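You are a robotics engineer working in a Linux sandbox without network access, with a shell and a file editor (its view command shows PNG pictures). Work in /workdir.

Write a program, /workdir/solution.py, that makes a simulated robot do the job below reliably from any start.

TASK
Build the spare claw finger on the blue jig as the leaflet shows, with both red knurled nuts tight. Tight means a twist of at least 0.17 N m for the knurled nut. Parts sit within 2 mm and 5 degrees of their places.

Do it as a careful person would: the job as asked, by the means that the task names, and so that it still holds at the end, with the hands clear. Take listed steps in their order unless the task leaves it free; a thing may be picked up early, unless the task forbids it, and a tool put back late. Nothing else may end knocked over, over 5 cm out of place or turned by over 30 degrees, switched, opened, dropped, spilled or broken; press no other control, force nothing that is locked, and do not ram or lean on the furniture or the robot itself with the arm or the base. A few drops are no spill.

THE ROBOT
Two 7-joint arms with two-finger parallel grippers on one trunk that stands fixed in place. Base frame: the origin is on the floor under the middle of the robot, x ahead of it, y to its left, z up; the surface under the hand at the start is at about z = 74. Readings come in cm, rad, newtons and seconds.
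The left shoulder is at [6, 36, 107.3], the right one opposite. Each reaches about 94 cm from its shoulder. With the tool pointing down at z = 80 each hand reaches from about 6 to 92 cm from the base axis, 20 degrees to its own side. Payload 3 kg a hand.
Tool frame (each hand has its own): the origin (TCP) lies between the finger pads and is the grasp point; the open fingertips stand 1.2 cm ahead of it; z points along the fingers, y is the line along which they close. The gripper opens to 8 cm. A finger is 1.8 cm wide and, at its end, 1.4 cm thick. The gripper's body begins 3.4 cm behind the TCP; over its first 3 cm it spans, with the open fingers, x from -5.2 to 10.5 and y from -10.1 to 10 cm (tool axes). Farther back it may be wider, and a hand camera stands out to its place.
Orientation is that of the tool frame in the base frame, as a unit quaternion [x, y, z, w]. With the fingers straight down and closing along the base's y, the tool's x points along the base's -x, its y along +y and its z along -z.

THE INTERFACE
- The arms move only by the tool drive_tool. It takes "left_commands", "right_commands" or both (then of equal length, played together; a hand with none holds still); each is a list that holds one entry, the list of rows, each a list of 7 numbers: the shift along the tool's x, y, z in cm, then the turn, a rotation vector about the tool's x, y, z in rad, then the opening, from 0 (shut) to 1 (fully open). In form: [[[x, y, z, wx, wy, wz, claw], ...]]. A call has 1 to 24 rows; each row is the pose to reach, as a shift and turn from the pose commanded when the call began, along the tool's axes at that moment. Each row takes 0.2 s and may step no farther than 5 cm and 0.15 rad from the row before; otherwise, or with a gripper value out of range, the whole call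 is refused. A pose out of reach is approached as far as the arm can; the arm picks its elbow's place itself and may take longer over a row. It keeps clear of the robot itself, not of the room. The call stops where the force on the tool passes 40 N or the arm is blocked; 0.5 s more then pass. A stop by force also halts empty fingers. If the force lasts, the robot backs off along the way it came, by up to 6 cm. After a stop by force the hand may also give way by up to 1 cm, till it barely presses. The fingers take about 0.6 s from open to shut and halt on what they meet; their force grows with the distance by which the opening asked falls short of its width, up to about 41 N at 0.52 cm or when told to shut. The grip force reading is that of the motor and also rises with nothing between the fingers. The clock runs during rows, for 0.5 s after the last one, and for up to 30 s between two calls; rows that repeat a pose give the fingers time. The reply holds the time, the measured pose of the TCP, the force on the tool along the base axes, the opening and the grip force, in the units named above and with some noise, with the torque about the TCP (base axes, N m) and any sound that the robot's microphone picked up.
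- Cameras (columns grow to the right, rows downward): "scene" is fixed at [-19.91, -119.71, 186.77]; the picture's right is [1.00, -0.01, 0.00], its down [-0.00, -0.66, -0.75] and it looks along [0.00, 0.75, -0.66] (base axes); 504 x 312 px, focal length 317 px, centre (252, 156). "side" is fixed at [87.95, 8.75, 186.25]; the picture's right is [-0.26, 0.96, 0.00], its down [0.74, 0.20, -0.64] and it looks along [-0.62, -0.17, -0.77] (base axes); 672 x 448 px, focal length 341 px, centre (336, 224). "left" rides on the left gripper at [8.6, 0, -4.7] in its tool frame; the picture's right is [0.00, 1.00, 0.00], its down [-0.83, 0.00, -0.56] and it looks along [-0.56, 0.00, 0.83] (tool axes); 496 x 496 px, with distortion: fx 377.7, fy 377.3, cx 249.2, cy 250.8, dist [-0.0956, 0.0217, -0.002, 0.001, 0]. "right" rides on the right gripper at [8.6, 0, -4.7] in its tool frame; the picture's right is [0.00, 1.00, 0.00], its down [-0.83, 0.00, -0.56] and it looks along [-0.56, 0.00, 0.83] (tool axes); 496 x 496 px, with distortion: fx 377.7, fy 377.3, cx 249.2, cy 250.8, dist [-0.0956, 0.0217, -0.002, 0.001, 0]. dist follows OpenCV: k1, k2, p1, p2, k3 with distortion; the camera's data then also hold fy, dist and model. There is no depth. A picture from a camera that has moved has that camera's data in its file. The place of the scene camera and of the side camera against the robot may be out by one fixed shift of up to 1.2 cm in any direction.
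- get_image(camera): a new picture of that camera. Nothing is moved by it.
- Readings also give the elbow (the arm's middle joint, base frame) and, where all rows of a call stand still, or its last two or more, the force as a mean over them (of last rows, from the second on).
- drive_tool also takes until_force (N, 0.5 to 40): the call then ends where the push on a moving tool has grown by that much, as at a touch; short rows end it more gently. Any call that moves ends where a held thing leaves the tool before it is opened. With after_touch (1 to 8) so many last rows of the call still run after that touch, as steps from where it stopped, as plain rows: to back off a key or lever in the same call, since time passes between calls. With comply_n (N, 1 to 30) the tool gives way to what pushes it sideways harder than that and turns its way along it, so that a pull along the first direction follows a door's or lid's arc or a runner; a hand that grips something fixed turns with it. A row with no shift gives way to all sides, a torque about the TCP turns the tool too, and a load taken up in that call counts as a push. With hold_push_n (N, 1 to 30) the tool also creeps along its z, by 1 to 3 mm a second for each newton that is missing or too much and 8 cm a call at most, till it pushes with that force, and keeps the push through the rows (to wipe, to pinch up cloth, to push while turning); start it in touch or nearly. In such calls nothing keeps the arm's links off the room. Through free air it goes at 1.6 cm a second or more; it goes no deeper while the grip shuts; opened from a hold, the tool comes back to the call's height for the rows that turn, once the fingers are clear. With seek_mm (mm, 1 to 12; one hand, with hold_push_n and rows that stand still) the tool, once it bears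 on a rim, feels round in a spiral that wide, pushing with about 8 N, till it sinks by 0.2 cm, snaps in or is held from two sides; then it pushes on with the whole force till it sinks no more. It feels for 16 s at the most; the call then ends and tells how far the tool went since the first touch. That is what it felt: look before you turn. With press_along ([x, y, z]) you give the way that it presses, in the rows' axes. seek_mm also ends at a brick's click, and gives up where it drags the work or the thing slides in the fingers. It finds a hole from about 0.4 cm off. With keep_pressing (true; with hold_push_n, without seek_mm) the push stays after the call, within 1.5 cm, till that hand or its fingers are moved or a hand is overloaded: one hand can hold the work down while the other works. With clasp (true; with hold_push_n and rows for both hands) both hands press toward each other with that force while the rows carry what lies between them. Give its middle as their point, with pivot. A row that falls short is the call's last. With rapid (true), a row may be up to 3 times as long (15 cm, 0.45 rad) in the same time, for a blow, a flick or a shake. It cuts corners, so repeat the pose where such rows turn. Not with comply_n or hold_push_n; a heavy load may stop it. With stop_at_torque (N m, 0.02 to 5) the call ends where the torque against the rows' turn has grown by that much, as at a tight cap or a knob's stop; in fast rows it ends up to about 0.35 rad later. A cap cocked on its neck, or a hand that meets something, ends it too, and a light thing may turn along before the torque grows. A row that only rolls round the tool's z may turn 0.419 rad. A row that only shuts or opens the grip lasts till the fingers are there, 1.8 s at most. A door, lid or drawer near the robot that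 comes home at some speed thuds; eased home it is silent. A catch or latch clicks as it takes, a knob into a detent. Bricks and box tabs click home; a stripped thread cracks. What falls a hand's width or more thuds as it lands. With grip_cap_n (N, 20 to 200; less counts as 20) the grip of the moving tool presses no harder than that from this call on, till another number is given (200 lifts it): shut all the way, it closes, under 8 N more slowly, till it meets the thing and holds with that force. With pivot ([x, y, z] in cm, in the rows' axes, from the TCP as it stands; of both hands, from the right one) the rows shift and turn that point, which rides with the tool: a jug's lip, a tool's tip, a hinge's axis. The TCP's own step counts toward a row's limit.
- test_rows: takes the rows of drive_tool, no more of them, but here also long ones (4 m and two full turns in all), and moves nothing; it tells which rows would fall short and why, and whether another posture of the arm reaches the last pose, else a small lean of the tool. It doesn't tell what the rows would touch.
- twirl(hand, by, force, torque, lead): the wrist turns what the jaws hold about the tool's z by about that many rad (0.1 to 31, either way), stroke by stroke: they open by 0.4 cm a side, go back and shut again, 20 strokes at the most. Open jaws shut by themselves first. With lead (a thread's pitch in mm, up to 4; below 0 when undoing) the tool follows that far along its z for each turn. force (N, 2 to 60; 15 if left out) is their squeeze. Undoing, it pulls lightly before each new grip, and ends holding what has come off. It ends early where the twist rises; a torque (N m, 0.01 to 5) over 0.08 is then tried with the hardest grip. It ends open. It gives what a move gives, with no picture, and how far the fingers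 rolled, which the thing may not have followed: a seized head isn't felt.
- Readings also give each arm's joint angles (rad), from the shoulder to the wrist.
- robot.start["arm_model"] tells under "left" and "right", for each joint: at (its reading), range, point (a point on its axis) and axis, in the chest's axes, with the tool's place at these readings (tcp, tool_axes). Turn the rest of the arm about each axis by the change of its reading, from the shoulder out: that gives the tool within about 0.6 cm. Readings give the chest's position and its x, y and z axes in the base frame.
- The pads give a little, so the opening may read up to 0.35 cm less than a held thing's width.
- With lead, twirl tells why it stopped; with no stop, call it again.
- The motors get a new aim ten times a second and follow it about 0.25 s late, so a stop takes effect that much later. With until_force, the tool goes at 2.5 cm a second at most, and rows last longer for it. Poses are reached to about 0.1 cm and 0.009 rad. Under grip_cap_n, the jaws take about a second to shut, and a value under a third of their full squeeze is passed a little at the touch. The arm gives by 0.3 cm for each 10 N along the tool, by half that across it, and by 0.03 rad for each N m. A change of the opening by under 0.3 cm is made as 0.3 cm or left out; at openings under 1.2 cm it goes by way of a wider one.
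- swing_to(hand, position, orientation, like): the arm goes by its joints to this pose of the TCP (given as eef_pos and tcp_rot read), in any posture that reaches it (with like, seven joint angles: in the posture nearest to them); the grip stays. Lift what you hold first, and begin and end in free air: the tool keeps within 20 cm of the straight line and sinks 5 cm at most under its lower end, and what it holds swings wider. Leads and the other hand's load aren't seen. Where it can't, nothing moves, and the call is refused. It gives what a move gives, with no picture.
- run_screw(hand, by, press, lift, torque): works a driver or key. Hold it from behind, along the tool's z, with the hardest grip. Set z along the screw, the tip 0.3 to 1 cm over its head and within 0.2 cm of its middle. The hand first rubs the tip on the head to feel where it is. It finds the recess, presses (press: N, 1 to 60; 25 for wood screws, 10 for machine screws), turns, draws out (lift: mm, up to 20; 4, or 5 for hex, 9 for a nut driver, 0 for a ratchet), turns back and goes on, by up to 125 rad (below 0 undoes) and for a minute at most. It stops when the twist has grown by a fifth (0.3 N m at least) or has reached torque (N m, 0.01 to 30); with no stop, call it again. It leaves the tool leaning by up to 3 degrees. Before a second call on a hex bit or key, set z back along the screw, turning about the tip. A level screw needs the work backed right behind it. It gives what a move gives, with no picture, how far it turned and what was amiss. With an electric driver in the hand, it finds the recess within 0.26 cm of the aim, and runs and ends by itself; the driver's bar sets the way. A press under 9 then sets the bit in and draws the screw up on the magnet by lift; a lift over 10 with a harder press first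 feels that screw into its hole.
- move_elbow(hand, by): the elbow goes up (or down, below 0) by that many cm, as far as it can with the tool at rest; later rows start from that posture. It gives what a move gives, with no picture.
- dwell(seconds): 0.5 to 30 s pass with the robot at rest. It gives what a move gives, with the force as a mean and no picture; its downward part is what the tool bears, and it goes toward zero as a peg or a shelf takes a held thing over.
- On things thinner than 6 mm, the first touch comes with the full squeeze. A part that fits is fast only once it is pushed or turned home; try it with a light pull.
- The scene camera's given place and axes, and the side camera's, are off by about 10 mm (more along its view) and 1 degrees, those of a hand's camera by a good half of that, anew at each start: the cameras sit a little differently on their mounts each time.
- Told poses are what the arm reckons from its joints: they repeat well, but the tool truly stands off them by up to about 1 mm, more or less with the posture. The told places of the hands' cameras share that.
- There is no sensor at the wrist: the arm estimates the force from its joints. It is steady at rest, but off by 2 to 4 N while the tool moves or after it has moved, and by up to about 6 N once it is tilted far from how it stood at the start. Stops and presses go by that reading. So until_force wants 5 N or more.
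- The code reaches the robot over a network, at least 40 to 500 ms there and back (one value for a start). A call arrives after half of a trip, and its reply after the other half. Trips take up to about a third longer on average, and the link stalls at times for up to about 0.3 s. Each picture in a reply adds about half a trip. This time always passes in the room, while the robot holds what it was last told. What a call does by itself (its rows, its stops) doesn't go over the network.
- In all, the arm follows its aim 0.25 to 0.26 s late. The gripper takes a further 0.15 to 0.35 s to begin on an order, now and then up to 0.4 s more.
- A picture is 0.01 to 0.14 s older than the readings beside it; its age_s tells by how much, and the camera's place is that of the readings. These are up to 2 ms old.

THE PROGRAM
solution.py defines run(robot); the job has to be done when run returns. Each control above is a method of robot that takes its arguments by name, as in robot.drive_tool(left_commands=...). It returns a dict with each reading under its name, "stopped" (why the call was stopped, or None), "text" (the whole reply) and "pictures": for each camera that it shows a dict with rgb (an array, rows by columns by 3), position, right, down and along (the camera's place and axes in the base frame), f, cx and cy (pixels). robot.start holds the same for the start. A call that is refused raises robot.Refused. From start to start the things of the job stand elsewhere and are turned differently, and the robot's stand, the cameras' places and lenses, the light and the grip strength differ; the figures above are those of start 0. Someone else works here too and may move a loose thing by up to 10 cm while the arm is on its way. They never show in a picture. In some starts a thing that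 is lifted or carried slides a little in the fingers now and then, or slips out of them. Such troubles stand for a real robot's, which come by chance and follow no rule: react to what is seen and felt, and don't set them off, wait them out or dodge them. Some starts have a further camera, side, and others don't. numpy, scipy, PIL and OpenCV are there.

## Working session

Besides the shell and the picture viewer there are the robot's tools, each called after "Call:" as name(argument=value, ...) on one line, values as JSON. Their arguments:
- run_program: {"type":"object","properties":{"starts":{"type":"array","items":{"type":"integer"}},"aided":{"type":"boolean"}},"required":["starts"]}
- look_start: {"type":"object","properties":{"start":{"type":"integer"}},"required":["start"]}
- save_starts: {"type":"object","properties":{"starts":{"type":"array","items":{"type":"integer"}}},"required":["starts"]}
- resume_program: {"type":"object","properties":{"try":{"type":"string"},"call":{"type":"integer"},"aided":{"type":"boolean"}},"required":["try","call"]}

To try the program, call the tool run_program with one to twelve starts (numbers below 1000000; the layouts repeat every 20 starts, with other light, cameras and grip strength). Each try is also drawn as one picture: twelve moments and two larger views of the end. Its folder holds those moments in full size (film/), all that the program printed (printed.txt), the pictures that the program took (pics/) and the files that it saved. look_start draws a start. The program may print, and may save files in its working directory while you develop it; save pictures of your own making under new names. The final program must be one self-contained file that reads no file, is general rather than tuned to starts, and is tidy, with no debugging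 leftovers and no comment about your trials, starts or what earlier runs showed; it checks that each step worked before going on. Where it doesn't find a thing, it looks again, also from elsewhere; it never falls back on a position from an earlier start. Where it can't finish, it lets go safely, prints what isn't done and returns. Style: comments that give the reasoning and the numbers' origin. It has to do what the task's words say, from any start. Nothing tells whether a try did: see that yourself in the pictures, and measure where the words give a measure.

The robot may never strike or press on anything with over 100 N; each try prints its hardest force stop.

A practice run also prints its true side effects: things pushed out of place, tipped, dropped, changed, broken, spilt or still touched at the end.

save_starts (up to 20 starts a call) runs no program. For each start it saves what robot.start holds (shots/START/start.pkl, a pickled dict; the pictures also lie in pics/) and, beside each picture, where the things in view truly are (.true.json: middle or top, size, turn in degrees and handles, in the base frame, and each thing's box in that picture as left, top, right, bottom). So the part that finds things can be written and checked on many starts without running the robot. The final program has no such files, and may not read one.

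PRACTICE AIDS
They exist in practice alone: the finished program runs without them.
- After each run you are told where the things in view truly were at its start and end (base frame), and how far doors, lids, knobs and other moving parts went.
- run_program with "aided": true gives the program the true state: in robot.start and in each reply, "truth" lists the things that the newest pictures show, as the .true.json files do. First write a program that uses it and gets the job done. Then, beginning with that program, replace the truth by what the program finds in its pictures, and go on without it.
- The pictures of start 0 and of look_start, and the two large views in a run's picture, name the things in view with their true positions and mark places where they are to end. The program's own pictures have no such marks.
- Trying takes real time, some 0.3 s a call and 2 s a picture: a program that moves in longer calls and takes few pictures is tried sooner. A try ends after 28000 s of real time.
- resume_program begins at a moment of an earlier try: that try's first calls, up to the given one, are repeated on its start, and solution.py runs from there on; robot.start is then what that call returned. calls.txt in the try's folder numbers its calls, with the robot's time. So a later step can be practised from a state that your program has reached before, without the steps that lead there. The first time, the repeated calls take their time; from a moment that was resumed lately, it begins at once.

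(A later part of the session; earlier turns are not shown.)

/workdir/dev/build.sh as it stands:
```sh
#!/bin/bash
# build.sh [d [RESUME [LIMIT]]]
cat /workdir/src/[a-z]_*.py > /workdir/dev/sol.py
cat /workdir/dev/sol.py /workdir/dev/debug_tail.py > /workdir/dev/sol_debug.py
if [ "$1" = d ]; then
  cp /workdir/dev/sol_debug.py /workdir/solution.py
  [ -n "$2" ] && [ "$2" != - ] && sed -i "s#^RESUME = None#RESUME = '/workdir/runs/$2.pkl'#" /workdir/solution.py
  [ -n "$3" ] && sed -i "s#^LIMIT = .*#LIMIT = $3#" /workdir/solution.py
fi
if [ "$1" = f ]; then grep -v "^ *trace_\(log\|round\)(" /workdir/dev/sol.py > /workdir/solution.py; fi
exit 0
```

```bash
cd /workdir/src; sed -n 381,744p i_job.py; cat ../dev/debug_tail.py
```

```text
        arm.feel(raised(tool, -0.5), 0.1)
        trace_log("put down", np.degrees([lean, yaw]), arm.pose[0] - tool[0])
        self.loose.append((kind, (placed(arm.pose, arm.held[0]), arm.pose[1] @ arm.held[1])))
        arm.let_go(1.2)
        arm.go(backed(arm.pose, 3), stride=1)

    def hand_over(self):
        """Pass the part to the left hand, which takes it by its top."""
        giver, taker, kind, scene = self.right, self.left, self.right.kind, self.scene()
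        # Both hands lean alike. On a nut the fingers cross, since its knurl has room for no two pads in line.
        lean = max(pitch_of(giver.held) % (2 * np.pi), np.pi / 2) / 2
        giver.travel(giver.aloft((np.array([44, self.jig[0][1] - 4, TABLE]), turn([lean, 0, 0]) @ upright_tool(np.pi / 2)),
                                 CRUISE + 1), scene)
        self.inspect(giver)
        centre = placed(giver.pose, giver.held[0]) + taker.bias
        top = giver.pose[1] @ giver.held[1][:, 2]
        axes = turn([np.arctan2(-top[1], top[2]), 0, 0]) @ upright_tool(0 if kind == "nut" else -np.pi / 2)
        # The taker's fingertips stay 3 mm from the giver's pads.
        reach = 0.95 if kind == "nut" else 1.2 + 0.9 + 0.3 + giver.held[0][0]
        taking = centre - axes[:, 2] * reach, axes
        taker.opening = WIDTH[kind] + 1.6
        taker.travel(backed(taking, 8), scene)
        taker.go(backed(taking, 2.5), stride=1.5)
        taker.settle(backed(taking, 2.5))
        short = taker.feel(taking, 0.2)
        trace_log("hand over", short, reach, np.degrees(lean), top)
        try:
            if short > 0.4:
                raise Setback("the hands met while passing")
            self.close_on(taker, kind, (centre, giver.pose[1] @ giver.held[1]), WIDTH[kind])
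        except Setback:
            taker.go(backed(taker.pose, 8), stride=2)
            raise
        giver.let_go(1.6)
        giver.go(backed(giver.pose, 7), stride=1.5)
        self.park(giver)

    # -- building in --------------------------------------------------------
    def lower(self, arm, tool, free, search, twist):
        """Bring the held part down to the pose `tool`; it may meet something from `free` above that on.

        Where it stops too high, it is rubbed round in a spiral of radius `search`, twisting to and fro.
        Aiming 0.25 below the touch gives a push of about 8 N, as the arm gives 0.3 cm for 10 N.
        """
        def touch():
            arm.feel(raised(tool, -0.35))
            self.check_hold(arm)
            trace_log("touch", arm.pose[0] - tool[0], arm.force)
            return arm.pose[0][2] - tool[0][2]

        # A spacer that has missed its bolt stops 3 cm too high, so it has a wider margin.
        seated = 1.0 if arm.kind == "spacer" else SEATED
        arm.go(raised(tool, free + 0.6), stride=1.5)
        arm.settle(raised(tool, free + 0.4))
        high = touch()
        for _ in range(3):
            if high < seated:
                break
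            spiral = [(tool[0] + (radius * np.cos(0.9 * row), radius * np.sin(0.9 * row), high - 0.25),
                       yawed(twist * np.sin(row * np.pi / 9)) @ tool[1])
                      for row, radius in enumerate(np.linspace(0.03, search, 19))]
            arm.drive(arm.steps(spiral + [raised(tool, high - by) for by in (0.3, 0.35, 0.35, 0, 0)]))
            high, before = touch(), high
            # A clear drop shows that it has gone in, even if it has slid a little in the fingers.
            if high > before - 0.15 or high < 2 * SEATED:
                return high < seated or high < before - 0.15
        return high < seated

    def insert(self, step):
        """Put the part in the right hand in its place."""
        arm, scene, (kind, place) = self.right, self.scene(), STEPS[step]

        def tool_at(yaw):
            seat = self.seat(step)[0] + UP * (NUT_TRAVEL - 0.05) * (kind == "nut")
            tool = tool_for(arm.held, seat, yaw)
            if kind == "bolt":
                # The corners of the socket's hexagon lie along the jig's x.
                corner = self.jig[1].T @ tool[1] @ arm.held[1][:, 0]
                tool = tool_for(arm.held, seat, yaw - wrapped(np.arctan2(corner[1], corner[0]), np.pi / 3))
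            return tool

        # With the camera on the far side, the jig and the plain table are behind the part in the picture.
        # A nut starts with the wrist wound up for its first turn.
        yaws = np.radians([180, 150, 120, 90, 0, 30, -30, 60])
        for yaw in [arm.middle_yaw(self.seat(step)[0]) + STROKE / 2] if kind == "nut" else yaws:
            tool = tool_at(yaw)
            clear = scene.room(placed(tool, hand_points(arm.width + 0.9, arm.width)), 0.2) > 0
            route = (clear or kind in ("spacer", "nut")) and arm.route(arm.aloft(tool), scene, tool)
            if route:
                break
        else:
            raise Setback(f"the {kind} cannot be built in as it is held")
        for search in (0.13, 0.22, 0.3):
            arm.go(*route)
            if arm.cramped():
                # In such a posture the arm is off its reckoning by up to 2 mm more.
                arm.go(arm.aloft(route[-1], SWING_HEIGHT))
                arm.swing(arm.pose)
                arm.go(route[-1])
            self.follow_jig(arm, [self.inspect(arm)])
            free = BOLT_TIP - place[2] + 1.0 if kind == "spacer" else 0.45
            if self.lower(arm, tool_at(yaw), free, search, 1.3 * search if kind == "bolt" else 0):
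                break
            route = [arm.aloft(arm.pose)]
        else:
            raise Setback(f"the {kind} does not go in")
        self.unsure.add(step)
        if kind == "nut":
            # Lifting it from now on would lift the whole work. A first turn under a push starts the thread.
            arm.kind = None
            arm.roll(STROKE, hold_push_n=TOUCH)
            self.tighten(step, NUT_TRAVEL - PITCH * STROKE / (2 * np.pi))
        else:
            arm.let_go(0.9)
        arm.go(raised(arm.pose, 3.5), stride=0.7)

    def nut_grip(self, step, high):
        """The tool pose for turning a nut that is so high over its seat: deep on the knurl."""
        seat = self.seat(step)[0]
        return seat + UP * (0.78 + max(0, high)), upright_tool(self.right.middle_yaw(seat) + 1)

    def tighten(self, step, high):
        """Run the nut that the fingers are round down its thread and pull it tight. Ends with open fingers.

        A weak grip slips before the twist aimed for, and so gives all that it can. Either way the
        nut counts as tight only if, gripped anew, it withstands the twist asked for without turning.
        """
        arm = self.right
        arm.set_fingers(WIDTH["nut"] + 0.9, grip_cap_n=200)
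        self.pulls[step] += 1

        def twirl(by, torque):
            arm.go(self.nut_grip(step, high))
            arm.settle(self.nut_grip(step, high))
            return arm.twirl(by, torque)

        for _ in range(5):
            rolled, met = twirl(np.clip(2 * np.pi * high / PITCH + 4, 4, 15), AIM)
            high -= PITCH * rolled / (2 * np.pi)
            if met or high < -0.03:
                rolled, met = twirl(3, TIGHT)
                if met and rolled < 1.5:
                    return self.tight.add(step)
        raise Setback("the nut does not get tight")

    def build_part(self, step):
        """One round for a small part: it is built in, or brought into a state from which it can be."""
        then = self.pick(*self.locate(STEPS[step][0]))
        if then == BUILD:
            self.insert(step)
        elif then == PASS:
            self.hand_over()
            self.put_down(self.left)
        else:
            self.put_down(self.right)

    # -- the plates ---------------------------------------------------------
    def plates_round(self, area):
        """The plates near a place that are not built in."""
        middle = self.jig[0] + area
        views = self.views_from(self.use(self.left), [viewpoint(middle, np.radians(yaw), 32, pitch)
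                                                      for yaw, pitch in ((0, 0.2), (-90, 0.4))])
        self.clutter.note(views, self.jig)
        return [pose for pose in find_plates(views, middle, 22)
                if all(np.linalg.norm(pose[0] - seat[0]) > 0.35 for _, seat in self.built())]

    def take_plate(self, pose):
        """Take the plate that was seen at this pose by its bar, as deep as the room under it allows."""
        arm, views = self.use(self.left), []
        self.plates = [other for other in self.plates if other is not pose]
        scene, arm.opening = self.scene(), WIDTH["plate"] + 1.8

        def tool_over(plate, yaw):
            tool = placed(plate, PLATE_GRIP), plate[1] @ upright_tool(yaw)
            return raised(tool, max(0, 0.08 - scene.room(placed(tool, hand_points(arm.opening)[len(BODY):]), 0.2)))

        yaw = next((yaw for yaw in (-np.pi / 2, np.pi / 2) if arm.allows(tool_over(pose, yaw))), -np.pi / 2)
        for above in (13, 4.5):
            arm.travel(raised(tool_over(pose, yaw), above), scene)
            views.append(arm.look())
            share, pose = fit_plate(views, pose, reaches=(20, 10, 4, 2))
            pose = levelled(views, pose)
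            trace_log("plate", share, pose, views=views)
            if min(share, fit_plate(views[-1:], pose, reaches=(2,))[0]) < 0.4:
                self.plates = []
                raise Setback("the plate has been moved")
        tool = tool_over(pose, yaw)
        # The fingertips have to reach 2 mm down the plate's edges.
        if local(pose, backed(tool, -1.2)[0])[2] > -0.2 or self.failures % 3 == 2 and pose[0][2] < RAILS_TOP:
            return self.drag(arm, "plate", pose, scene)
        arm.settle(raised(tool, 2.0))
        short = arm.feel(tool, 0.25)
        trace_log("at grip", short, arm.pose[0] - tool[0])
        if short > 0.9:
            self.plates = []
            raise Setback("the fingers met something beside the plate")
        self.close_on(arm, "plate", pose, WIDTH["plate"])
        arm.go(raised(arm.pose, 1.5), stride=0.5)
        return pose

    def carrying_plate_at(self, pose):
        """The pose of the left tool at which its plate has this pose."""
        axes = pose[1] @ self.left.held[1].T
        return pose[0] - axes @ self.left.held[0], axes

    def put_plate_down(self, arm):
        """Lay the held plate back on its rails."""
        free = [rest for rest in self.rests if all(np.linalg.norm(rest[0] - pose[0]) > 3 for pose in self.plates)]
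        rest = free[-1] if free else (placed(self.jig, FREE_AREA + UP * PLATE_THICK), self.jig[1])
        arm.travel(arm.aloft(self.carrying_plate_at(rest)), self.scene())
        self.inspect(arm)
        arm.go(raised(self.carrying_plate_at(rest), 1.2), stride=2)
        arm.feel(raised(self.carrying_plate_at(rest), -0.4))
        self.plates.append((placed(arm.pose, arm.held[0]), arm.pose[1] @ arm.held[1]))
        arm.let_go(1.2)
        arm.go(raised(arm.pose, 3), stride=1)

    def build_plate(self, step):
        """One round for a plate."""
        arm = self.left
        for area in (PLATES_AREA, (-5, 8, 0), PLATES_AREA + (-6, 12, 0)):
            self.plates = self.plates or self.plates_round(area)
        if not self.plates:
            raise Setback("no plate is to be seen")
        pose = self.take_plate(self.plates[-1])
        if abs(pose[0][2] - RAILS_TOP - PLATE_THICK) < 0.3 and pose[1][2, 2] > 0.999:
            self.rests.append(pose)
        scene = self.scene()
        for search in (0.13, 0.22, 0.3):
            # Before the jig the plain table is behind the plate in the picture.
            seat = self.seat(step, arm)
            arm.travel(arm.aloft(self.carrying_plate_at((placed(seat, (-10, 0, 0)), seat[1]))), scene)
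            self.inspect(arm)
            if placed(arm.held, PLATE_GRIP * (1, 1, 0))[2] > 0.6:
                # It hangs by the fingertips; from the rails it can be gripped deeper.
                return self.put_plate_down(arm)
            arm.travel(arm.aloft(self.carrying_plate_at(seat)), scene)
            if self.lower(arm, self.carrying_plate_at(seat), BOLT_TIP + PLATE_THICK - STEPS[step][1][2], search, 0.008):
                break
        else:
            raise Setback("the plate does not go over the bolts")
        self.unsure.add(step)
        arm.let_go(1.2)
        arm.go(raised(arm.pose, 3), stride=1)

    # -- the whole ----------------------------------------------------------
    def confirm(self, step):
        """Count a step as done if its part is seen to sit; else get ready to do it again.

        The limits are the job's 2 mm and 5 degrees, less where the pictures allow it, more where they do not.
        """
        kind = STEPS[step][0]
        arm = self.use(self.left if kind == "plate" else self.right)
        pose, seat = self.seen_in_place(step, arm), self.seat(step, arm)
        high = pose[0][2] - seat[0][2] if pose else np.inf
        square = (pose and np.linalg.norm((pose[0] - seat[0])[:2]) < 0.3
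                  and pose[1][2, 2] > np.cos(np.radians(2.5 if kind == "plate" else 8)))
        # A nut that is down but gives no proof must not keep the other one waiting for ever.
        if square and -0.35 < high < 0.2 and (kind != "nut" or step in self.tight or self.pulls[step] > 2):
            self.unsure.remove(step)
            self.done.add(step)
        elif square and kind == "nut" and high < NUT_TRAVEL + 0.2:
            arm.opening = WIDTH["nut"] + 0.9
            arm.travel(raised(self.nut_grip(step, high), 2.5), self.scene())
            if arm.feel(self.nut_grip(step, high), 0.25) > 0.4:
                raise Setback("the fingers do not get round the nut")
            self.tighten(step, high)
            arm.go(raised(arm.pose, 3.5), stride=0.7)
        else:
            self.unsure.remove(step)
            self.tight.discard(step)
            self.doubt = True
            if pose is None:
                raise self.lost(f"the {kind} is not in its place")
            if kind == "plate":
                self.take_plate(pose)
            else:
                self.loose.append((kind, pose))
            raise Setback(f"the {kind} does not sit well")

    def audit(self):
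        """After a mishap: find the jig anew, clear a stray plate away, and look again at what stands free."""
        arm = self.use(self.left)
        views = self.views_from(arm, [viewpoint(self.jig[0], np.radians(yaw), 30, 0.2) for yaw in (-90, 0)])
        for view in views if track_jig(views, self.jig, True) is None else ():
            self.jig = find_jig(view, self.jig[0], 20, turn_vector(self.jig[1])[2] + np.radians(np.arange(-40, 40))) or self.jig
        self.follow_jig(arm, views)
        trace_log("audit", views=views)
        for pose in find_plates(views, self.jig[0], 22):
            if (np.linalg.norm(pose[0] - self.jig[0]) < 17
                    and all(np.linalg.norm(pose[0] - seat[0]) > 0.5 for kind, seat in self.built() if kind == "plate")):
                self.take_plate(pose)
                return self.put_plate_down(arm)
        covered = max((step for step in self.done if STEPS[step][0] == "plate"), default=-1)
        free = {step for step in self.done if step > covered}
        self.done, self.unsure, self.doubt = self.done - free, self.unsure | free, False

    def recover(self, stuck):
        """Lift both hands clear, ease the arms' postures where needed, and set down what the hands still hold."""
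        for arm in (self.left, self.right):
            if arm.kind:
                arm.read(self.robot.dwell(seconds=0.5))
                arm.held_width = arm.width
                if arm.width < 0.15 or arm.refusals > 2:
                    # What has been lost may have fallen on the work.
                    self.doubt, self.stale, self.plates = True, True, []
                    if arm.width >= 0.15:
                        # It cannot be carried to its spot, so it is set down where it is.
                        arm.feel(raised(arm.pose, TABLE - arm.pose[0][2]), 0.4)
                    arm.let_go()
            elif arm.opening == 0:
                arm.let_go()
            if arm.off(arm.aloft(arm.pose))[0] > 0.1:
                arm.follow([arm.aloft(arm.pose)], stride=1)
        for arm in (self.left, self.right):
            arm.refusals += 1
            if arm.cramped() or stuck:
                self.park(arm)
        for arm in (self.left, self.right):
            if arm.kind:
                self.use(arm)
                (self.put_plate_down if arm.kind == "plate" else self.put_down)(arm)

    def advance(self):
        """Do the next thing that is needed."""
        if self.jig is None:
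            self.find_the_jig()
        elif self.right.bias is None:
            self.calibrate(self.left if self.left.bias is None else self.right)
        elif self.doubt:
            self.audit()
        elif self.unsure:
            for step in sorted(self.unsure):
                self.confirm(step)
        else:
            step = min(set(range(len(STEPS))) - self.done)
            (self.build_plate if STEPS[step][0] == "plate" else self.build_part)(step)

    def attempt(self, action, stuck):
        """Whether an action went through, begun with empty hands in free air."""
        try:
            self.recover(stuck)
            action()
            return True
        except (Setback, self.robot.Refused) as why:
            print("Setback:", why)
            return False

    def run(self):
        most = idle = 0
        while len(self.done) < len(STEPS) and idle < PATIENCE:
            trace_round(self)
            self.failures = 0 if self.attempt(self.advance, self.failures > 1) else self.failures + 1
            most, idle = (len(self.done), 0) if len(self.done) > most else (most, idle + 1)
        for _ in range(5):
            if self.attempt(lambda: self.park(self.left), False) and self.attempt(lambda: self.park(self.right), False):
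                break
        missing = [kind if step not in self.done else "tightening a nut" for step, (kind, _) in enumerate(STEPS)
                   if step not in (self.done & self.tight if kind == "nut" else self.done)]
        print("Not done: " + ", ".join(missing) if missing else "The finger is built and both nuts are tight.")


def run(robot):
    Job(robot).run()


# ---- development only ----
import pickle, time, builtins, resource
np.set_printoptions(suppress=True, precision=2, linewidth=200)
RESUME = None
LIMIT = 1500
RECHECK = False
STRESS = 0
_S = dict(t=0, truth={}, log=[], calls=0, views=[], file=None, setbacks=0)
_N = {'hex bolt':'bolt','black spacer':'spacer','pivot bushing':'bushing','grip roller':'roller','knurled nut':'nut','finger plate':'plate'}
def _w(*a):
    builtins.print(*a, file=_S['file'], flush=True)
def print(*a):
    _w(f"{_S['t']:6.1f}", *a)
    if a[0] != 'Setback:' or _S['setbacks'] < 0: builtins.print(f"{_S['t']:.0f}", *a)
    _S['setbacks'] += 1
def _f(a):
    if isinstance(a, tuple) and len(a) == 2 and np.shape(a[1]) == (3, 3):
        return f"{a[0]} z{a[1][:, 2]} x{np.degrees(np.arctan2(a[1][1,0],a[1][0,0])):.0f}"
    if isinstance(a, (float, np.floating)): return f"{a:.2f}"
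    return str(a)[:400]
def trace_log(tag, *a, **k):
    if tag == 'roll' and a[0] < 0: return
    extra = ''
    if tag in ('locate', 'inspect', 'sits') and _S['truth']:
        T = [t for t in _S['truth'] if _N.get(t['name']) == a[0]]
        ref = a[2][0] if tag == 'locate' else k['seat'][0] if tag == 'sits' else placed(k['view'].tool, k['held'][0])
        if a[0] == 'plate': ref = placed(k['seat'], (-.5, .4, -.2)) if tag == 'sits' else placed(k['view'].tool, placed(k['held'], (-.5, .4, -.2)))
        if T:
            t = min(T, key=lambda t: np.linalg.norm(t['centre'] - ref))
            d = np.array(t['centre']) - ref
            extra = f"| TRUE {d @ k['view'].tool[1] if tag == 'inspect' else d} y{t['yaw']:.0f} t{t['tilt']}"
    _w(f"{_S['t']:6.1f} {tag}:", *map(_f, a), extra)
    if k:
        k = {n: v.id if n == 'view' else [w.id for w in v] if n == 'views' else v for n, v in k.items()}
        _S['log'].append((tag, a, k, _S['t']))
def trace_round(job):
    if _S['t'] > LIMIT + _S.get('t0', 0): raise SystemExit
    _w(f"{_S['t']:6.1f} == call {_S['calls']} done {len(job.done)} {sorted(job.unsure)}", job.left.joints.round(1), job.right.joints.round(1))
    d = {k: v for k, v in job.__dict__.items() if k not in ('robot', 'left', 'right', 'clutter')}
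    arms = [{k: v for k, v in a.__dict__.items() if k != 'robot'} for a in (job.left, job.right)]
    pickle.dump((d, arms, {k: v.astype(np.float16) if k == 'heights' and v is not None else v for k, v in job.clutter.__dict__.items()}, _S['calls']), open(f"state_{_S['calls']}.pkl", 'wb'))
_look = Arm.look
def _logged_look(self):
    v = _look(self); v.id = len(_S['views'])
    _S['views'].append(dict({k: x for k, x in v.__dict__.items() if k not in ('rgb', 'maps')}, call=_S['calls'], side=self.side, truth=_S['truth']))
    return v
Arm.look = _logged_look
_follow = Arm.follow
def _stress_follow(self, stops, stride=4.0, **options):
    if STRESS and self.kind and not options and stride == 4.0:
        rng = _S.setdefault('rng', np.random.default_rng(int(abs(self.joints.sum()) * 1e4)))
        poses = self.path(stops, stride)
        if len(poses) > 6 and _S.get('drops', 0) < STRESS and rng.random() < 0.3:
            _S['drops'] = _S.get('drops', 0) + 1
            poses = poses[:int(len(poses) * rng.uniform(0.5, 1.0))]
            for first in range(0, len(poses), 24): self.drive(self.steps(poses[first:first + 24]))
            _w(f"{_S['t']:6.1f} STRESS drop", self.kind, self.side, self.pose[0])
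            self.set_fingers(self.width + 0.8); self.set_fingers(0)
            return False
    return _follow(self, stops, stride, **options)
Arm.follow = _stress_follow
class _Spy:
    def __init__(s, r): s.r = r; s.start = r.start; s.Refused = r.Refused
    def __getattr__(s, n):
        def call(**k):
            _S['calls'] += 1
            try: r = getattr(s.r, n)(**k)
            except s.r.Refused as e: _w('   XX refused', n, str(e)[:200]); raise
            _S['t'] = r.get('t', _S['t'])
            if n == 'get_image': _S['truth'] = r.get('truth', [])
            if n == 'drive_tool' and (r['stopped'] and not any(x in k for x in ('until_force', 'stop_at_torque', 'seek_mm')) or 'out of reach' in r['text'] or 'left the tool' in r['text']):
                _w(f"{_S['t']:6.1f}    !!", [l[:160] for l in r['text'].split('\n') if not l.startswith(('left_', 'right_', 'chest', 't:')) and 'joints allow' not in l])
            snd = [l for l in r['text'].split('\n') if 'sound' in l or 'microphone' in l or 'heard' in l]
            if snd: _w('   ~~', snd)
            if n == 'test_rows' and 'short' in r['text']: _w('   ??', r['text'][:130].replace('\n', ' '))
            return r
        return call
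def run(robot):
    _S['file'] = open('log.txt', 'w')
    if RESUME:
        d, arms, cl, _S['calls'] = pickle.load(open(RESUME, 'rb'))
        robot.start = dict(robot.dwell(seconds=0.5), arm_model={'left': {'range': 0}, 'right': {'range': 0}}); _S['calls'] += 1; _S['t0'] = _S['t'] = robot.start['t']
    job = Job(_Spy(robot))
    if RESUME:
        job.__dict__.update(d); job.clutter.__dict__.update(cl); job.clutter.heights = job.clutter.heights.astype(np.float32)
        for a, x in zip((job.left, job.right), arms): a.__dict__.update(x); a.read(robot.start)
    try:
        job.run()
        if RECHECK and len(job.done) == 10:
            arm = job.right; arm.opening = 3.2
            arm.travel(raised(job.nut_grip(8, 0), 2.5), job.scene()); arm.feel(job.nut_grip(8, 0), 0.25)
            arm.set_fingers(3.2, grip_cap_n=200)
            builtins.print('recheck', arm.twirl(3, 0.17)); arm.go(raised(arm.pose, 3.5), stride=0.7); job.park(arm)
    except SystemExit: builtins.print('cut at', sorted(job.done))
    finally:
        pickle.dump((_S['log'], _S['views']), open('log.pkl', 'wb')); _w('cpu', round(time.process_time()), 'MB', resource.getrusage(0).ru_maxrss // 1024)
```

```bash
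cd /workdir/runs; for s in 84 86 87 90; do echo "--- $s"; grep -E "STRESS|Setback|== call" 029_start$s/log.txt | cut -c1-90 | awk '/STRESS/{print; getline; print; getline; print}' ; done
```

```text
--- 84
 141.2 STRESS drop bolt right [ 44.27 -10.39  85.01]
 143.7 Setback: the right hand did not get where it was sent
 143.7 == call 95 done 1 [] [-0.5 -0.5  0.4  2.8  0.2  0.8 -1.9] [-0.7  0.4  1.1  2.6 -0.4
 270.3 STRESS drop bolt right [44.89 -1.15 85.88]
 272.9 Setback: the right hand did not get where it was sent
 272.9 == call 171 done 1 [] [-0.4 -0.4  0.2  2.8  0.1  0.8 -1.8] [-0.3  0.5  1.   2.5  0.
 382.0 STRESS drop bolt right [43.8  -1.79 86.69]
 384.5 Setback: the right hand did not get where it was sent
 384.5 == call 235 done 1 [] [-0.2 -0.4  0.   2.8  0.   0.8 -1.8] [-0.6  0.7  1.2  2.6 -0.
 631.8 STRESS drop plate left [51.15  5.13 82.9 ]
 634.9 Setback: the left hand did not get where it was sent
 634.9 == call 385 done 2 [] [ 0.7  0.4 -0.1  2.2  0.   0.5 -1. ] [-0.2 -0.4  0.2  2.8  0.
--- 86
  86.2 STRESS drop bolt right [55.47 -8.57 85.16]
  89.0 Setback: the right hand did not get where it was sent
  89.0 == call 65 done 0 [] [-0.4 -0.4  0.3  2.8  0.2  0.8 -1.9] [-0.5  0.8  1.1  2.1 -1. 
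 472.8 STRESS drop plate left [47.99  8.41 82.83]
 475.3 Setback: the left hand did not get where it was sent
 475.3 == call 310 done 2 [] [ 0.   0.4  0.5  2.4 -0.4  0.5 -0.8] [-0.1 -0.4  0.   2.8  0.
--- 87
 243.3 STRESS drop spacer right [52.91 10.05 82.94]
 245.9 Setback: the right hand did not get where it was sent
 245.9 == call 203 done 4 [] [-0.3 -0.3 -0.1  2.7 -0.1  0.8 -2. ] [ 0.1  0.8  0.8  1.7 -0.
--- 90
 144.3 STRESS drop bolt right [61.21  2.14 85.16]
 147.3 Setback: the right hand did not get where it was sent
 147.3 == call 99 done 1 [] [-0.5 -0.4  0.2  2.7  0.1  0.8 -2. ] [-0.1  0.9  0.8  1.7 -0.8
1316.2 STRESS drop nut right [ 53.79 -10.58  83.12]
1319.0 Setback: the right hand did not get where it was sent
1319.0 == call 785 done 8 [] [-0.1 -0.4 -0.2  2.7 -0.1  0.8 -1.8] [-0.5  0.7  1.   2.2 -0.
1419.4 STRESS drop nut right [56.   -7.41 83.05]
1422.3 Setback: the right hand did not get where it was sent
1422.3 == call 853 done 8 [] [ 0.  -0.4 -0.4  2.7 -0.2  0.8 -1.7] [-0.3  0.7  0.8  2.1 -0.
```

```bash
cd /workdir/dev; ./build.sh d 029_start84/state_385 500; grep -n "^RESUME\|^LIMIT\|^STRESS" ../solution.py; python -c "import sol_debug"
```

```text
1941:RESUME = '/workdir/runs/029_start84/state_385.pkl'
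1942:LIMIT = 500
1944:STRESS = 0
```

Call:
resume_program(try="029_start84", call=385, aided=true)

```text
start 84: the program ran to its end; ended at 1191 s after 353 calls; force stops 0; side effects: none; picture: runs/030_start84/film.png
truly, at the start (base frame, cm): hex bolt middle [44.0, -17.0, 74.4], turned -82.0 degrees; finger plate middle [50.4, 31.0, 76.3], turned -107.0 degrees; black spacer middle [65.8, -30.8, 75.0], turned 21.0 degrees; hex bolt middle [52.1, -16.6, 77.1], turned 12.0 degrees; finger plate middle [58.4, 28.5, 76.3], turned -107.0 degrees; black spacer middle [55.7, -34.2, 75.0], turned -118.0 degrees; pivot bushing middle [65.7, -15.5, 75.2], turned -101.0 degrees; grip roller middle [47.8, -26.6, 76.4], turned -180.0 degrees; knurled nut middle [58.0, -24.2, 75.9], turned 82.0 degrees; knurled nut middle [52.1, -24.7, 75.8], turned 103.0 degrees; bolt board middle [55.5, -22.5, 75.1], turned -90.0 degrees; plate board middle [54.4, 29.3, 75.0], turned -107.0 degrees; finger jig middle [58.5, 2.0, 75.2], turned -90.0 degrees; claw finger leaflet middle [85.3, 1.3, 87.3], turned -83.0 degrees
truly, at the end (base frame, cm): finger plate middle [50.4, 31.0, 76.3], turned -107.0 degrees; black spacer middle [59.3, -5.6, 77.8], turned 30.0 degrees; hex bolt middle [59.3, -5.6, 78.0], turned 30.0 degrees; finger plate middle [58.0, 2.4, 76.6], turned -90.0 degrees; pivot bushing middle [46.7, 0.0, 75.4], turned 79.0 degrees; grip roller middle [56.9, -4.9, 77.8], turned 173.0 degrees; knurled nut middle [58.0, -24.2, 75.9], turned 82.0 degrees; knurled nut middle [52.1, -24.7, 75.8], turned 103.0 degrees; finger jig middle [58.5, 2.0, 75.2], turned -90.0 degrees; bolt board middle [55.5, -22.5, 75.1], turned -90.0 degrees; plate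 board middle [54.4, 29.3, 75.0], turned -107.0 degrees; claw finger leaflet middle [85.3, 1.3, 87.3], turned -83.0 degrees
cut at [0, 1, 2, 3, 4, 5]
```

```bash
cd /workdir/runs; grep -v "^   ??" 030_start84/log.txt | cut -c1-170 | head -50
```

```text
 636.1 == call 386 done 2 [] [ 0.7  0.4 -0.1  2.2  0.   0.5 -1. ] [-0.3 -0.4  0.2  2.8  0.1  0.8 -1.7]
 645.7 jig: [-0.    0.03] 0.04 False 
 645.7 audit: 
 651.5 plate: 0.89 [49.97  5.85 74.4 ] z[ 0. -0.  1.] x-5 
 653.7 plate: 0.86 [49.96  5.82 74.4 ] z[0. 0. 1.] x-5 
 665.3 drag: plate (0, 0) [-0.5  -0.87  0.  ] 165.00 [-0.08  0.02  0.06] 
 669.6 Setback: the fingers cannot get round the plate
 669.6 == call 405 done 2 [] [ 0.5  0.6  0.2  2.2 -0.3  0.4 -2.5] [-0.3 -0.4  0.2  2.8  0.1  0.8 -1.7]
 683.5 jig: [-0.01 -0.  ] -0.01 False 
 683.5 audit: 
 689.4 plate: 0.89 [48.03  2.45 74.4 ] z[ 0. -0.  1.] x-6 
 691.6 plate: 0.84 [48.04  2.43 74.4 ] z[0. 0. 1.] x-6 
 697.8 at grip: 0.09 [-0.01  0.04 -0.08] 
 703.8 inspect: plate 0.70 [ 0.56 -1.24  0.79] [0.27 0.04 0.56] [ 0.16 -1.17  0.62] | TRUE [ 0.21 -0.03  0.47] y-108 t3
 708.8    !! ['stopped in row 12 (left hand): the held thing left the tool; the commanded pose is now the measured one']
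 711.6 == call 432 done 2 [] [ 0.2  0.5 -0.   2.2  0.   0.5 -1.7] [-0.3 -0.4  0.2  2.8  0.1  0.8 -1.7]
 721.2 jig: [0. 0.] 0.01 False 
 721.2 audit: 
 721.2 == call 439 done 0 [0, 1] [ 0.7  0.3 -0.2  1.9  0.2  1.1  0.5] [-0.3 -0.4  0.2  2.8  0.1  0.8 -1.7]
 734.5 jig: [ 0.04 -0.01] -0.05 False 
 734.5 sits: bolt 0.54 [-0.05  0.05 -0.13] 0.61 | TRUE [ 0.04 -0.07 -0.  ] y33 t0
 741.9 jig: [-0.06  0.  ] -0.02 False 
 741.9 sits: bolt 0.64 [-0.06  0.04 -0.09] 1.65 | TRUE [ 0.02 -0.07 -0.  ] y93 t0
 741.9 == call 453 done 2 [] [ 0.4 -0.5 -0.6  2.8 -0.4  0.8 -1.5] [ 0.3  0.7  0.4  1.7 -0.3  0.8 -0.9]
 748.8 plate: 0.93 [58.67 28.01 76.59] z[-0. -0.  1.] x-18 
 751.0 plate: 0.96 [58.67 28.   76.55] z[0. 0. 1.] x-18 
 757.1 at grip: 0.08 [-0.    0.07  0.04] 
 763.2 inspect: plate 0.28 [ 0.54 -1.24 -0.  ] [-0.01  0.05  0.18] [0.47 0.75 0.33] | TRUE [ 0.   -0.01  0.1 ] y-91 t0
 775.1 touch: [-0.   -0.01  0.06] [ 0.2 -0.4  0.6] 
 777.9 == call 478 done 2 [2] [ 0.9  0.7 -0.3  1.8  0.4  0.7 -1.2] [-0.2 -0.5  0.2  2.8  0.1  0.8 -1.7]
 785.1 jig: [0.02 0.02] 0.02 False 
 785.1 sits: plate 0.84 [0.03 0.01 0.04] 0.35 | TRUE [-0.02 -0.03 -0.  ] y-90 t0
 785.1 == call 485 done 3 [] [ 1.2  0.5 -0.6  2.   0.4  0.8 -0. ] [-0.2 -0.5  0.2  2.8  0.1  0.8 -1.7]
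 801.0 survey: nut [ 58.09 -24.12  75.83] nut [ 52.15 -24.64  75.8 ] roller [ 47.83 -26.51  76.41] bushing [ 65.65 -15.48  74.96] spacer [ 65.82 -30.8   74.94] spacer [ 5
 817.1 locate: spacer 0.77 [ 65.79 -30.75  75.  ] z[-0.  0.  1.] x0 | TRUE [ 0.01 -0.05  0.  ] y21 t0
 817.1 grip: build it in 2.60 [ 65.71 -30.74  76.34] z[ 0.17 -0.02 -0.98] x-8 
 821.9 last look: 0.74 [-0.01 -0.    0.  ] 
 826.9 at grip: 0.02 [-0.01 -0.01  0.02] 
 833.0 inspect: spacer 0.90 [-0.15 -0.    1.35] [-0.  0.  0.] [-0.  0.  0.] | TRUE [0.12 0.12 0.05] y29 t0
 833.0 jig: [ 0.01 -0.01] -0.01 False 
 844.3 touch: [-0.02  0.04  0.01] [-0.9  1.8  0.1] 
 848.2 == call 526 done 3 [3] [ 0.7 -0.7 -0.9  2.7 -0.7  1.  -1.2] [-0.1  0.6  0.6  2.  -0.8  0.6 -2. ]
 855.8 jig: [ 0.   -0.02] -0.03 False 
 855.8 sits: spacer 0.68 [ 0.05 -0.01 -0.05] 3.27 | TRUE [ 0.06 -0.07 -0.  ] y29 t0
 855.8 == call 533 done 4 [] [ 0.7 -0.7 -0.9  2.7 -0.7  1.  -1.2] [ 0.   0.6  0.4  2.  -0.4  0.6 -1. ]
 869.0 locate: spacer 0.77 [ 55.7 -34.1  75. ] z[-0.  0.  1.] x-0 | TRUE [-0.  -0.1  0. ] y-118 t0
 869.0 grip: build it in 2.60 [ 55.7 -34.1  75.6] z[ 0. -0. -1.] x-70 
 876.3 last look: 0.58 [-0.01  0.01  0.  ] 
 881.0 at grip: 0.06 [-0.03  0.01  0.05] 
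 887.9 inspect: spacer 0.83 [ 0.04 -0.    0.65] [-0. -0. -0.] [ 0. -0. -0.] | TRUE [0.07 0.12 0.01] y-47 t0
```

```bash
cd /workdir/runs; grep -v "^   ??" 030_start84/log.txt | cut -c1-170 | sed -n '51,200p' | grep -E "Setback|!!|drag|put down|locate|grip:"; cd ../dev;  ./build.sh d 029_start87/state_203 500
```

```text
 921.0 locate: roller 0.89 [ 47.79 -26.52  76.45] z[0. 0. 1.] x-0 | TRUE [ 0.01 -0.08 -0.05] y-180 t0
 921.0 grip: build it in 3.50 [ 47.79 -26.52  77.05] z[-0. -0. -1.] x3 
 930.2 at grip: 0.02 [0.   0.02 0.01] 
 972.3 locate: bushing 0.87 [ 65.65 -15.41  75.19] z[-0.78  0.07  0.63] x22 | TRUE [ 0.05 -0.09  0.01] y-101 t128
 972.3 grip: lay it in the open 2.90 [ 64.97 -15.36  76.61] z[-0.24  0.02 -0.97] x-5 
 982.5 at grip: 0.03 [ 0.03 -0.   -0.  ] 
 994.8 put down: [ 90. 180.] [0.02 0.01 0.03] 
1010.4 locate: bushing 0.85 [46.52  0.05 74.75] z[ 1.   -0.    0.01] x-31 | TRUE [-0.02 -0.05  0.05] y-89 t90
1010.4 grip: pass it over 2.90 [47.62  0.05 75.37] z[ 0.01 -0.   -1.  ] x-0 
1026.2 at grip: 0.06 [-0.04  0.04 -0.01] 
1033.2    !! ['stopped in row 15 (right hand): the held thing left the tool; the commanded pose is now the measured one']
1033.2 Setback: the right hand did not get where it was sent
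1135.9 locate: bushing 0.72 [41.72  7.87 74.81] z[-0.16  0.99 -0.03] x10 | TRUE [ 0.08 -0.07 -0.01] y-170 t90
1135.9 grip: pass it over 2.90 [41.9   6.8  75.29] z[ 0.01 -0.03 -1.  ] x-81 
1150.1 at grip: 0.04 [-0.04 -0.02 -0.01] 
1187.7 put down: [   0. -180.] [ 0.06 -0.01 -0.08] 
```

Call:
resume_program(try="029_start87", call=203, aided=true)

```text
start 87: the program ran to its end; ended at 846 s after 316 calls; force stops 0; side effects: none; picture: runs/031_start87/film.png
truly, at the start (base frame, cm): hex bolt middle [48.5, -2.8, 76.0], turned 17.0 degrees; finger plate middle [41.9, 36.9, 76.3], turned -67.0 degrees; black spacer middle [61.2, -26.3, 75.0], turned -146.0 degrees; hex bolt middle [47.2, -10.3, 77.1], turned -101.0 degrees; finger plate middle [49.6, 40.3, 76.3], turned -67.0 degrees; black spacer middle [45.2, -25.2, 75.0], turned -52.0 degrees; pivot bushing middle [61.9, -12.5, 74.8], turned 84.0 degrees; grip roller middle [41.6, -10.8, 76.4], turned -162.0 degrees; knurled nut middle [43.0, -15.5, 75.8], turned -59.0 degrees; knurled nut middle [41.1, -3.5, 75.1], turned 85.0 degrees; finger jig middle [53.5, 12.0, 75.2], turned -90.0 degrees; bolt board middle [50.2, -12.6, 75.1], turned -95.0 degrees; plate board middle [46.0, 38.3, 75.0], turned -67.0 degrees; claw finger leaflet middle [86.6, 11.2, 87.3], turned -84.0 degrees; towel middle [81.2, -21.3, 76.4], its own corners [[86.3, -22.1, 74.1], [89.2, -14.0, 76.4], [85.7, -14.7, 76.6], [70.8, -27.6, 74.1]], 22% lying open
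truly, at the end (base frame, cm): hex bolt middle [54.5, 17.7, 78.0], turned 30.0 degrees; finger plate middle [53.0, 12.4, 79.0], turned -90.0 degrees; black spacer middle [54.3, 4.4, 77.8], turned -143.0 degrees; hex bolt middle [54.3, 4.4, 78.0], turned -97.0 degrees; finger plate middle [53.0, 12.4, 76.6], turned -90.0 degrees; black spacer middle [54.4, 17.7, 77.8], turned -49.0 degrees; pivot bushing middle [51.6, 20.5, 77.8], turned -106.0 degrees; grip roller middle [51.9, 5.1, 77.8], turned -146.0 degrees; knurled nut middle [54.3, 4.4, 79.9], turned -67.0 degrees; finger jig middle [53.5, 12.0, 75.2], turned -90.0 degrees; bolt board middle [50.2, -12.6, 75.1], turned -95.0 degrees; folded team t-shirt middle [48.9, 67.7, 77.1], turned -89.0 degrees; plate board middle [46.0, 38.3, 75.0], turned -67.0 degrees; folded team t-shirt middle [49.8, 68.2, 75.0], turned -91.0 degrees; claw finger leaflet middle [86.6, 11.2, 87.3], turned -84.0 degrees; towel middle [81.2, -21.3, 76.4], its own corners [[86.3, -22.1, 74.1], [89.2, -14.0, 76.4], [85.7, -14.7, 76.6], [70.8, -27.6, 74.1]], 22% lying open
cut at [0, 1, 2, 3, 4, 5, 6, 7]
```

```bash
cd /workdir/runs; grep -v "^   ??" 031_start87/log.txt | cut -c1-190 | head -30; echo; grep -v "^   ??" 030_start84/log.txt | cut -c1-250 | awk '$1>1030 && $1<1140'
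```

```text
 247.0 == call 204 done 4 [] [-0.3 -0.3 -0.1  2.7 -0.1  0.8 -1.9] [ 0.1  0.8  0.8  1.7 -0.7  0.9 -1.9]
 259.2 jig: [-0.01 -0.05] 0.21 False 
 259.2 audit: 
 259.2 == call 214 done 3 [3] [0.1 0.1 0.4 2.2 0.1 1.  0.4] [-0.5 -0.5  0.7  2.7  0.5  0.9 -1.7]
 270.3 jig: [0.04 0.06] -0.09 False 
 270.3 sits: spacer 0.64 [ 0.01  0.02 -0.04] 4.27 | TRUE [ 0.04 -0.06  0.  ] y-142 t0
 270.3 == call 222 done 4 [] [-0.2 -0.3 -0.2  2.7 -0.1  0.8 -1.9] [-0.1  0.9  0.9  1.7 -0.9  0.9 -2. ]
 281.5 survey: nut [ 43.08 -15.48  75.89] nut [41.24 -3.43 75.01] roller [ 41.68 -10.71  76.45] bushing [ 62.02 -12.46  74.78] {'spacer': 1} 
 302.6 survey: spacer [53.05 10.   76.09] {} 
 312.1 locate: spacer 0.73 [52.95 10.04 76.06] z[ 0. -0.  1.] x-0 | TRUE [-0.05 -0.04 -0.06] y-55 t0
 325.1 drag: spacer (0, 0) [-0.71  0.71  0.  ] 60.00 [ 0.01  0.06 -0.06] 
 329.5 Setback: the fingers cannot get round the spacer
 329.5 == call 258 done 4 [] [-0.2 -0.3 -0.2  2.7 -0.1  0.8 -1.9] [ 0.2  0.9  0.7  1.7 -0.8  0.8  0.3]
 344.3 survey: nut [ 43.11 -15.45  75.89] nut [41.25 -3.44 75.02] roller [ 41.72 -10.64  76.27] bushing [ 62.04 -12.46  74.87] {'spacer': 1} 
 368.4 survey: spacer [50.78 12.57 76.12] {} 
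 378.8 locate: spacer 0.88 [50.74 12.58 76.06] z[-0.  0.  1.] x-0 | TRUE [-0.04 -0.08 -0.06] y-55 t0
 378.8 grip: build it in 2.60 [50.74 12.58 76.66] z[ 0. -0. -1.] x-4 
 382.2 last look: 0.88 [-0.01  0.    0.  ] 
 387.0 at grip: 0.11 [0.08 0.03 0.06] 
   XX refused swing_to it found no way there; nothing moved
 392.6 swing: right [-1.76 -0.87  2.38  1.39  0.61  1.13 -2.61] (np.float64(0.0), np.float64(0.0)) 
 393.8 inspect: spacer 0.94 [-0.07  0.    0.67] [ 0.   -0.   -0.12] [0. 0. 0.] | TRUE [-0.01  0.04 -0.  ] y-51 t0
 393.8 jig: [-0.08  0.04] -0.06 False 
 403.5 touch: [-0.03 -0.01  0.19] [ 0.9 -1.  -0.2] 
 406.5 == call 316 done 4 [4] [-0.2 -0.3 -0.2  2.7 -0.1  0.8 -1.9] [-1.8 -1.   2.5  1.4  0.7  1.  -2.7]
 417.3 jig: [0.04 0.04] -0.01 False 
 417.3 sits: spacer 0.71 [0.03 0.   0.05] 2.31 | TRUE [-0.09 -0.08  0.  ] y-51 t0
 417.3 == call 325 done 5 [] [-0.2 -0.3 -0.2  2.7 -0.1  0.8 -1.9] [-1.9 -1.1  2.5  1.3  0.7  1.  -2.6]
 432.0 locate: roller 0.89 [ 41.61 -10.74  76.45] z[-0.  0.  1.] x-0 | TRUE [-0.01 -0.06 -0.05] y-162 t0
 432.0 grip: build it in 3.50 [ 41.61 -10.74  77.05] z[ 0. -0. -1.] x-17 

1033.2    !! ['stopped in row 15 (right hand): the held thing left the tool; the commanded pose is now the measured one']
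1033.2 Setback: the right hand did not get where it was sent
1033.2 == call 643 done 6 [] [ 0.7 -0.7 -0.9  2.7 -0.7  1.  -1.2] [-0.5  0.6  1.1  2.5  0.1  0.  -1.7]
1044.3 swing: right [ 0.1  -0.45 -0.16  2.78 -0.1   0.81 -1.55] (np.float64(0.05514838246011202), np.float64(0.002828852427532503)) 
1051.6 jig: [0.01 0.02] 0.07 False 
1051.6 audit: 
1051.6 == call 654 done 3 [3, 4, 5] [ 1.4  0.5 -0.9  1.9  0.5  1.2  0.2] [ 0.1 -0.4 -0.2  2.8 -0.1  0.8 -1.6]
1059.7 swing: left [-0.05 -0.43 -0.13  2.77 -0.07  0.8  -1.69] (np.float64(0.0950122294209723), np.float64(0.0020003014014518396)) 
1066.9 jig: [0.02 0.01] -0.05 False 
1066.9 sits: spacer 0.69 [ 0.03  0.01 -0.07] 3.29 | TRUE [ 0.05 -0.07 -0.  ] y30 t0
1073.9 jig: [-0.04  0.01] 0.03 False 
1073.9 sits: spacer 0.72 [ 0.06 -0.03 -0.06] 3.11 | TRUE [ 0.02 -0.07 -0.  ] y-45 t0
1080.8 jig: [ 0.01 -0.02] -0.01 False 
1080.8 sits: roller 0.68 [-0.06  0.03 -0.03] 3.29 | TRUE [ 0.05 -0.08 -0.  ] y173 t0
1080.8 == call 675 done 6 [] [-0.1 -0.4 -0.1  2.8 -0.1  0.8 -1.7] [ 0.2  0.6  0.3  1.9 -0.3  0.7 -2.4]
1095.3 survey: nut [ 58.09 -24.12  75.84] nut [ 52.15 -24.62  75.81] {'bushing': 1} 
1122.2 survey: bushing [41.84  7.89 74.69] {} 
1135.9 locate: bushing 0.72 [41.72  7.87 74.81] z[-0.16  0.99 -0.03] x10 | TRUE [ 0.08 -0.07 -0.01] y-170 t90
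1135.9 grip: pass it over 2.90 [41.9   6.8  75.29] z[ 0.01 -0.03 -1.  ] x-81 
```

```bash
cd /workdir; rm -rf src_031; cp -r src src_031; cd dev; ./build.sh d - 3200; sed -i 's/^STRESS = 0/STRESS = 6/' ../solution.py; grep -n "^RESUME\|^LIMIT\|^STRESS" ../solution.py
```

```text
1941:RESUME = None
1942:LIMIT = 3200
1944:STRESS = 6
```

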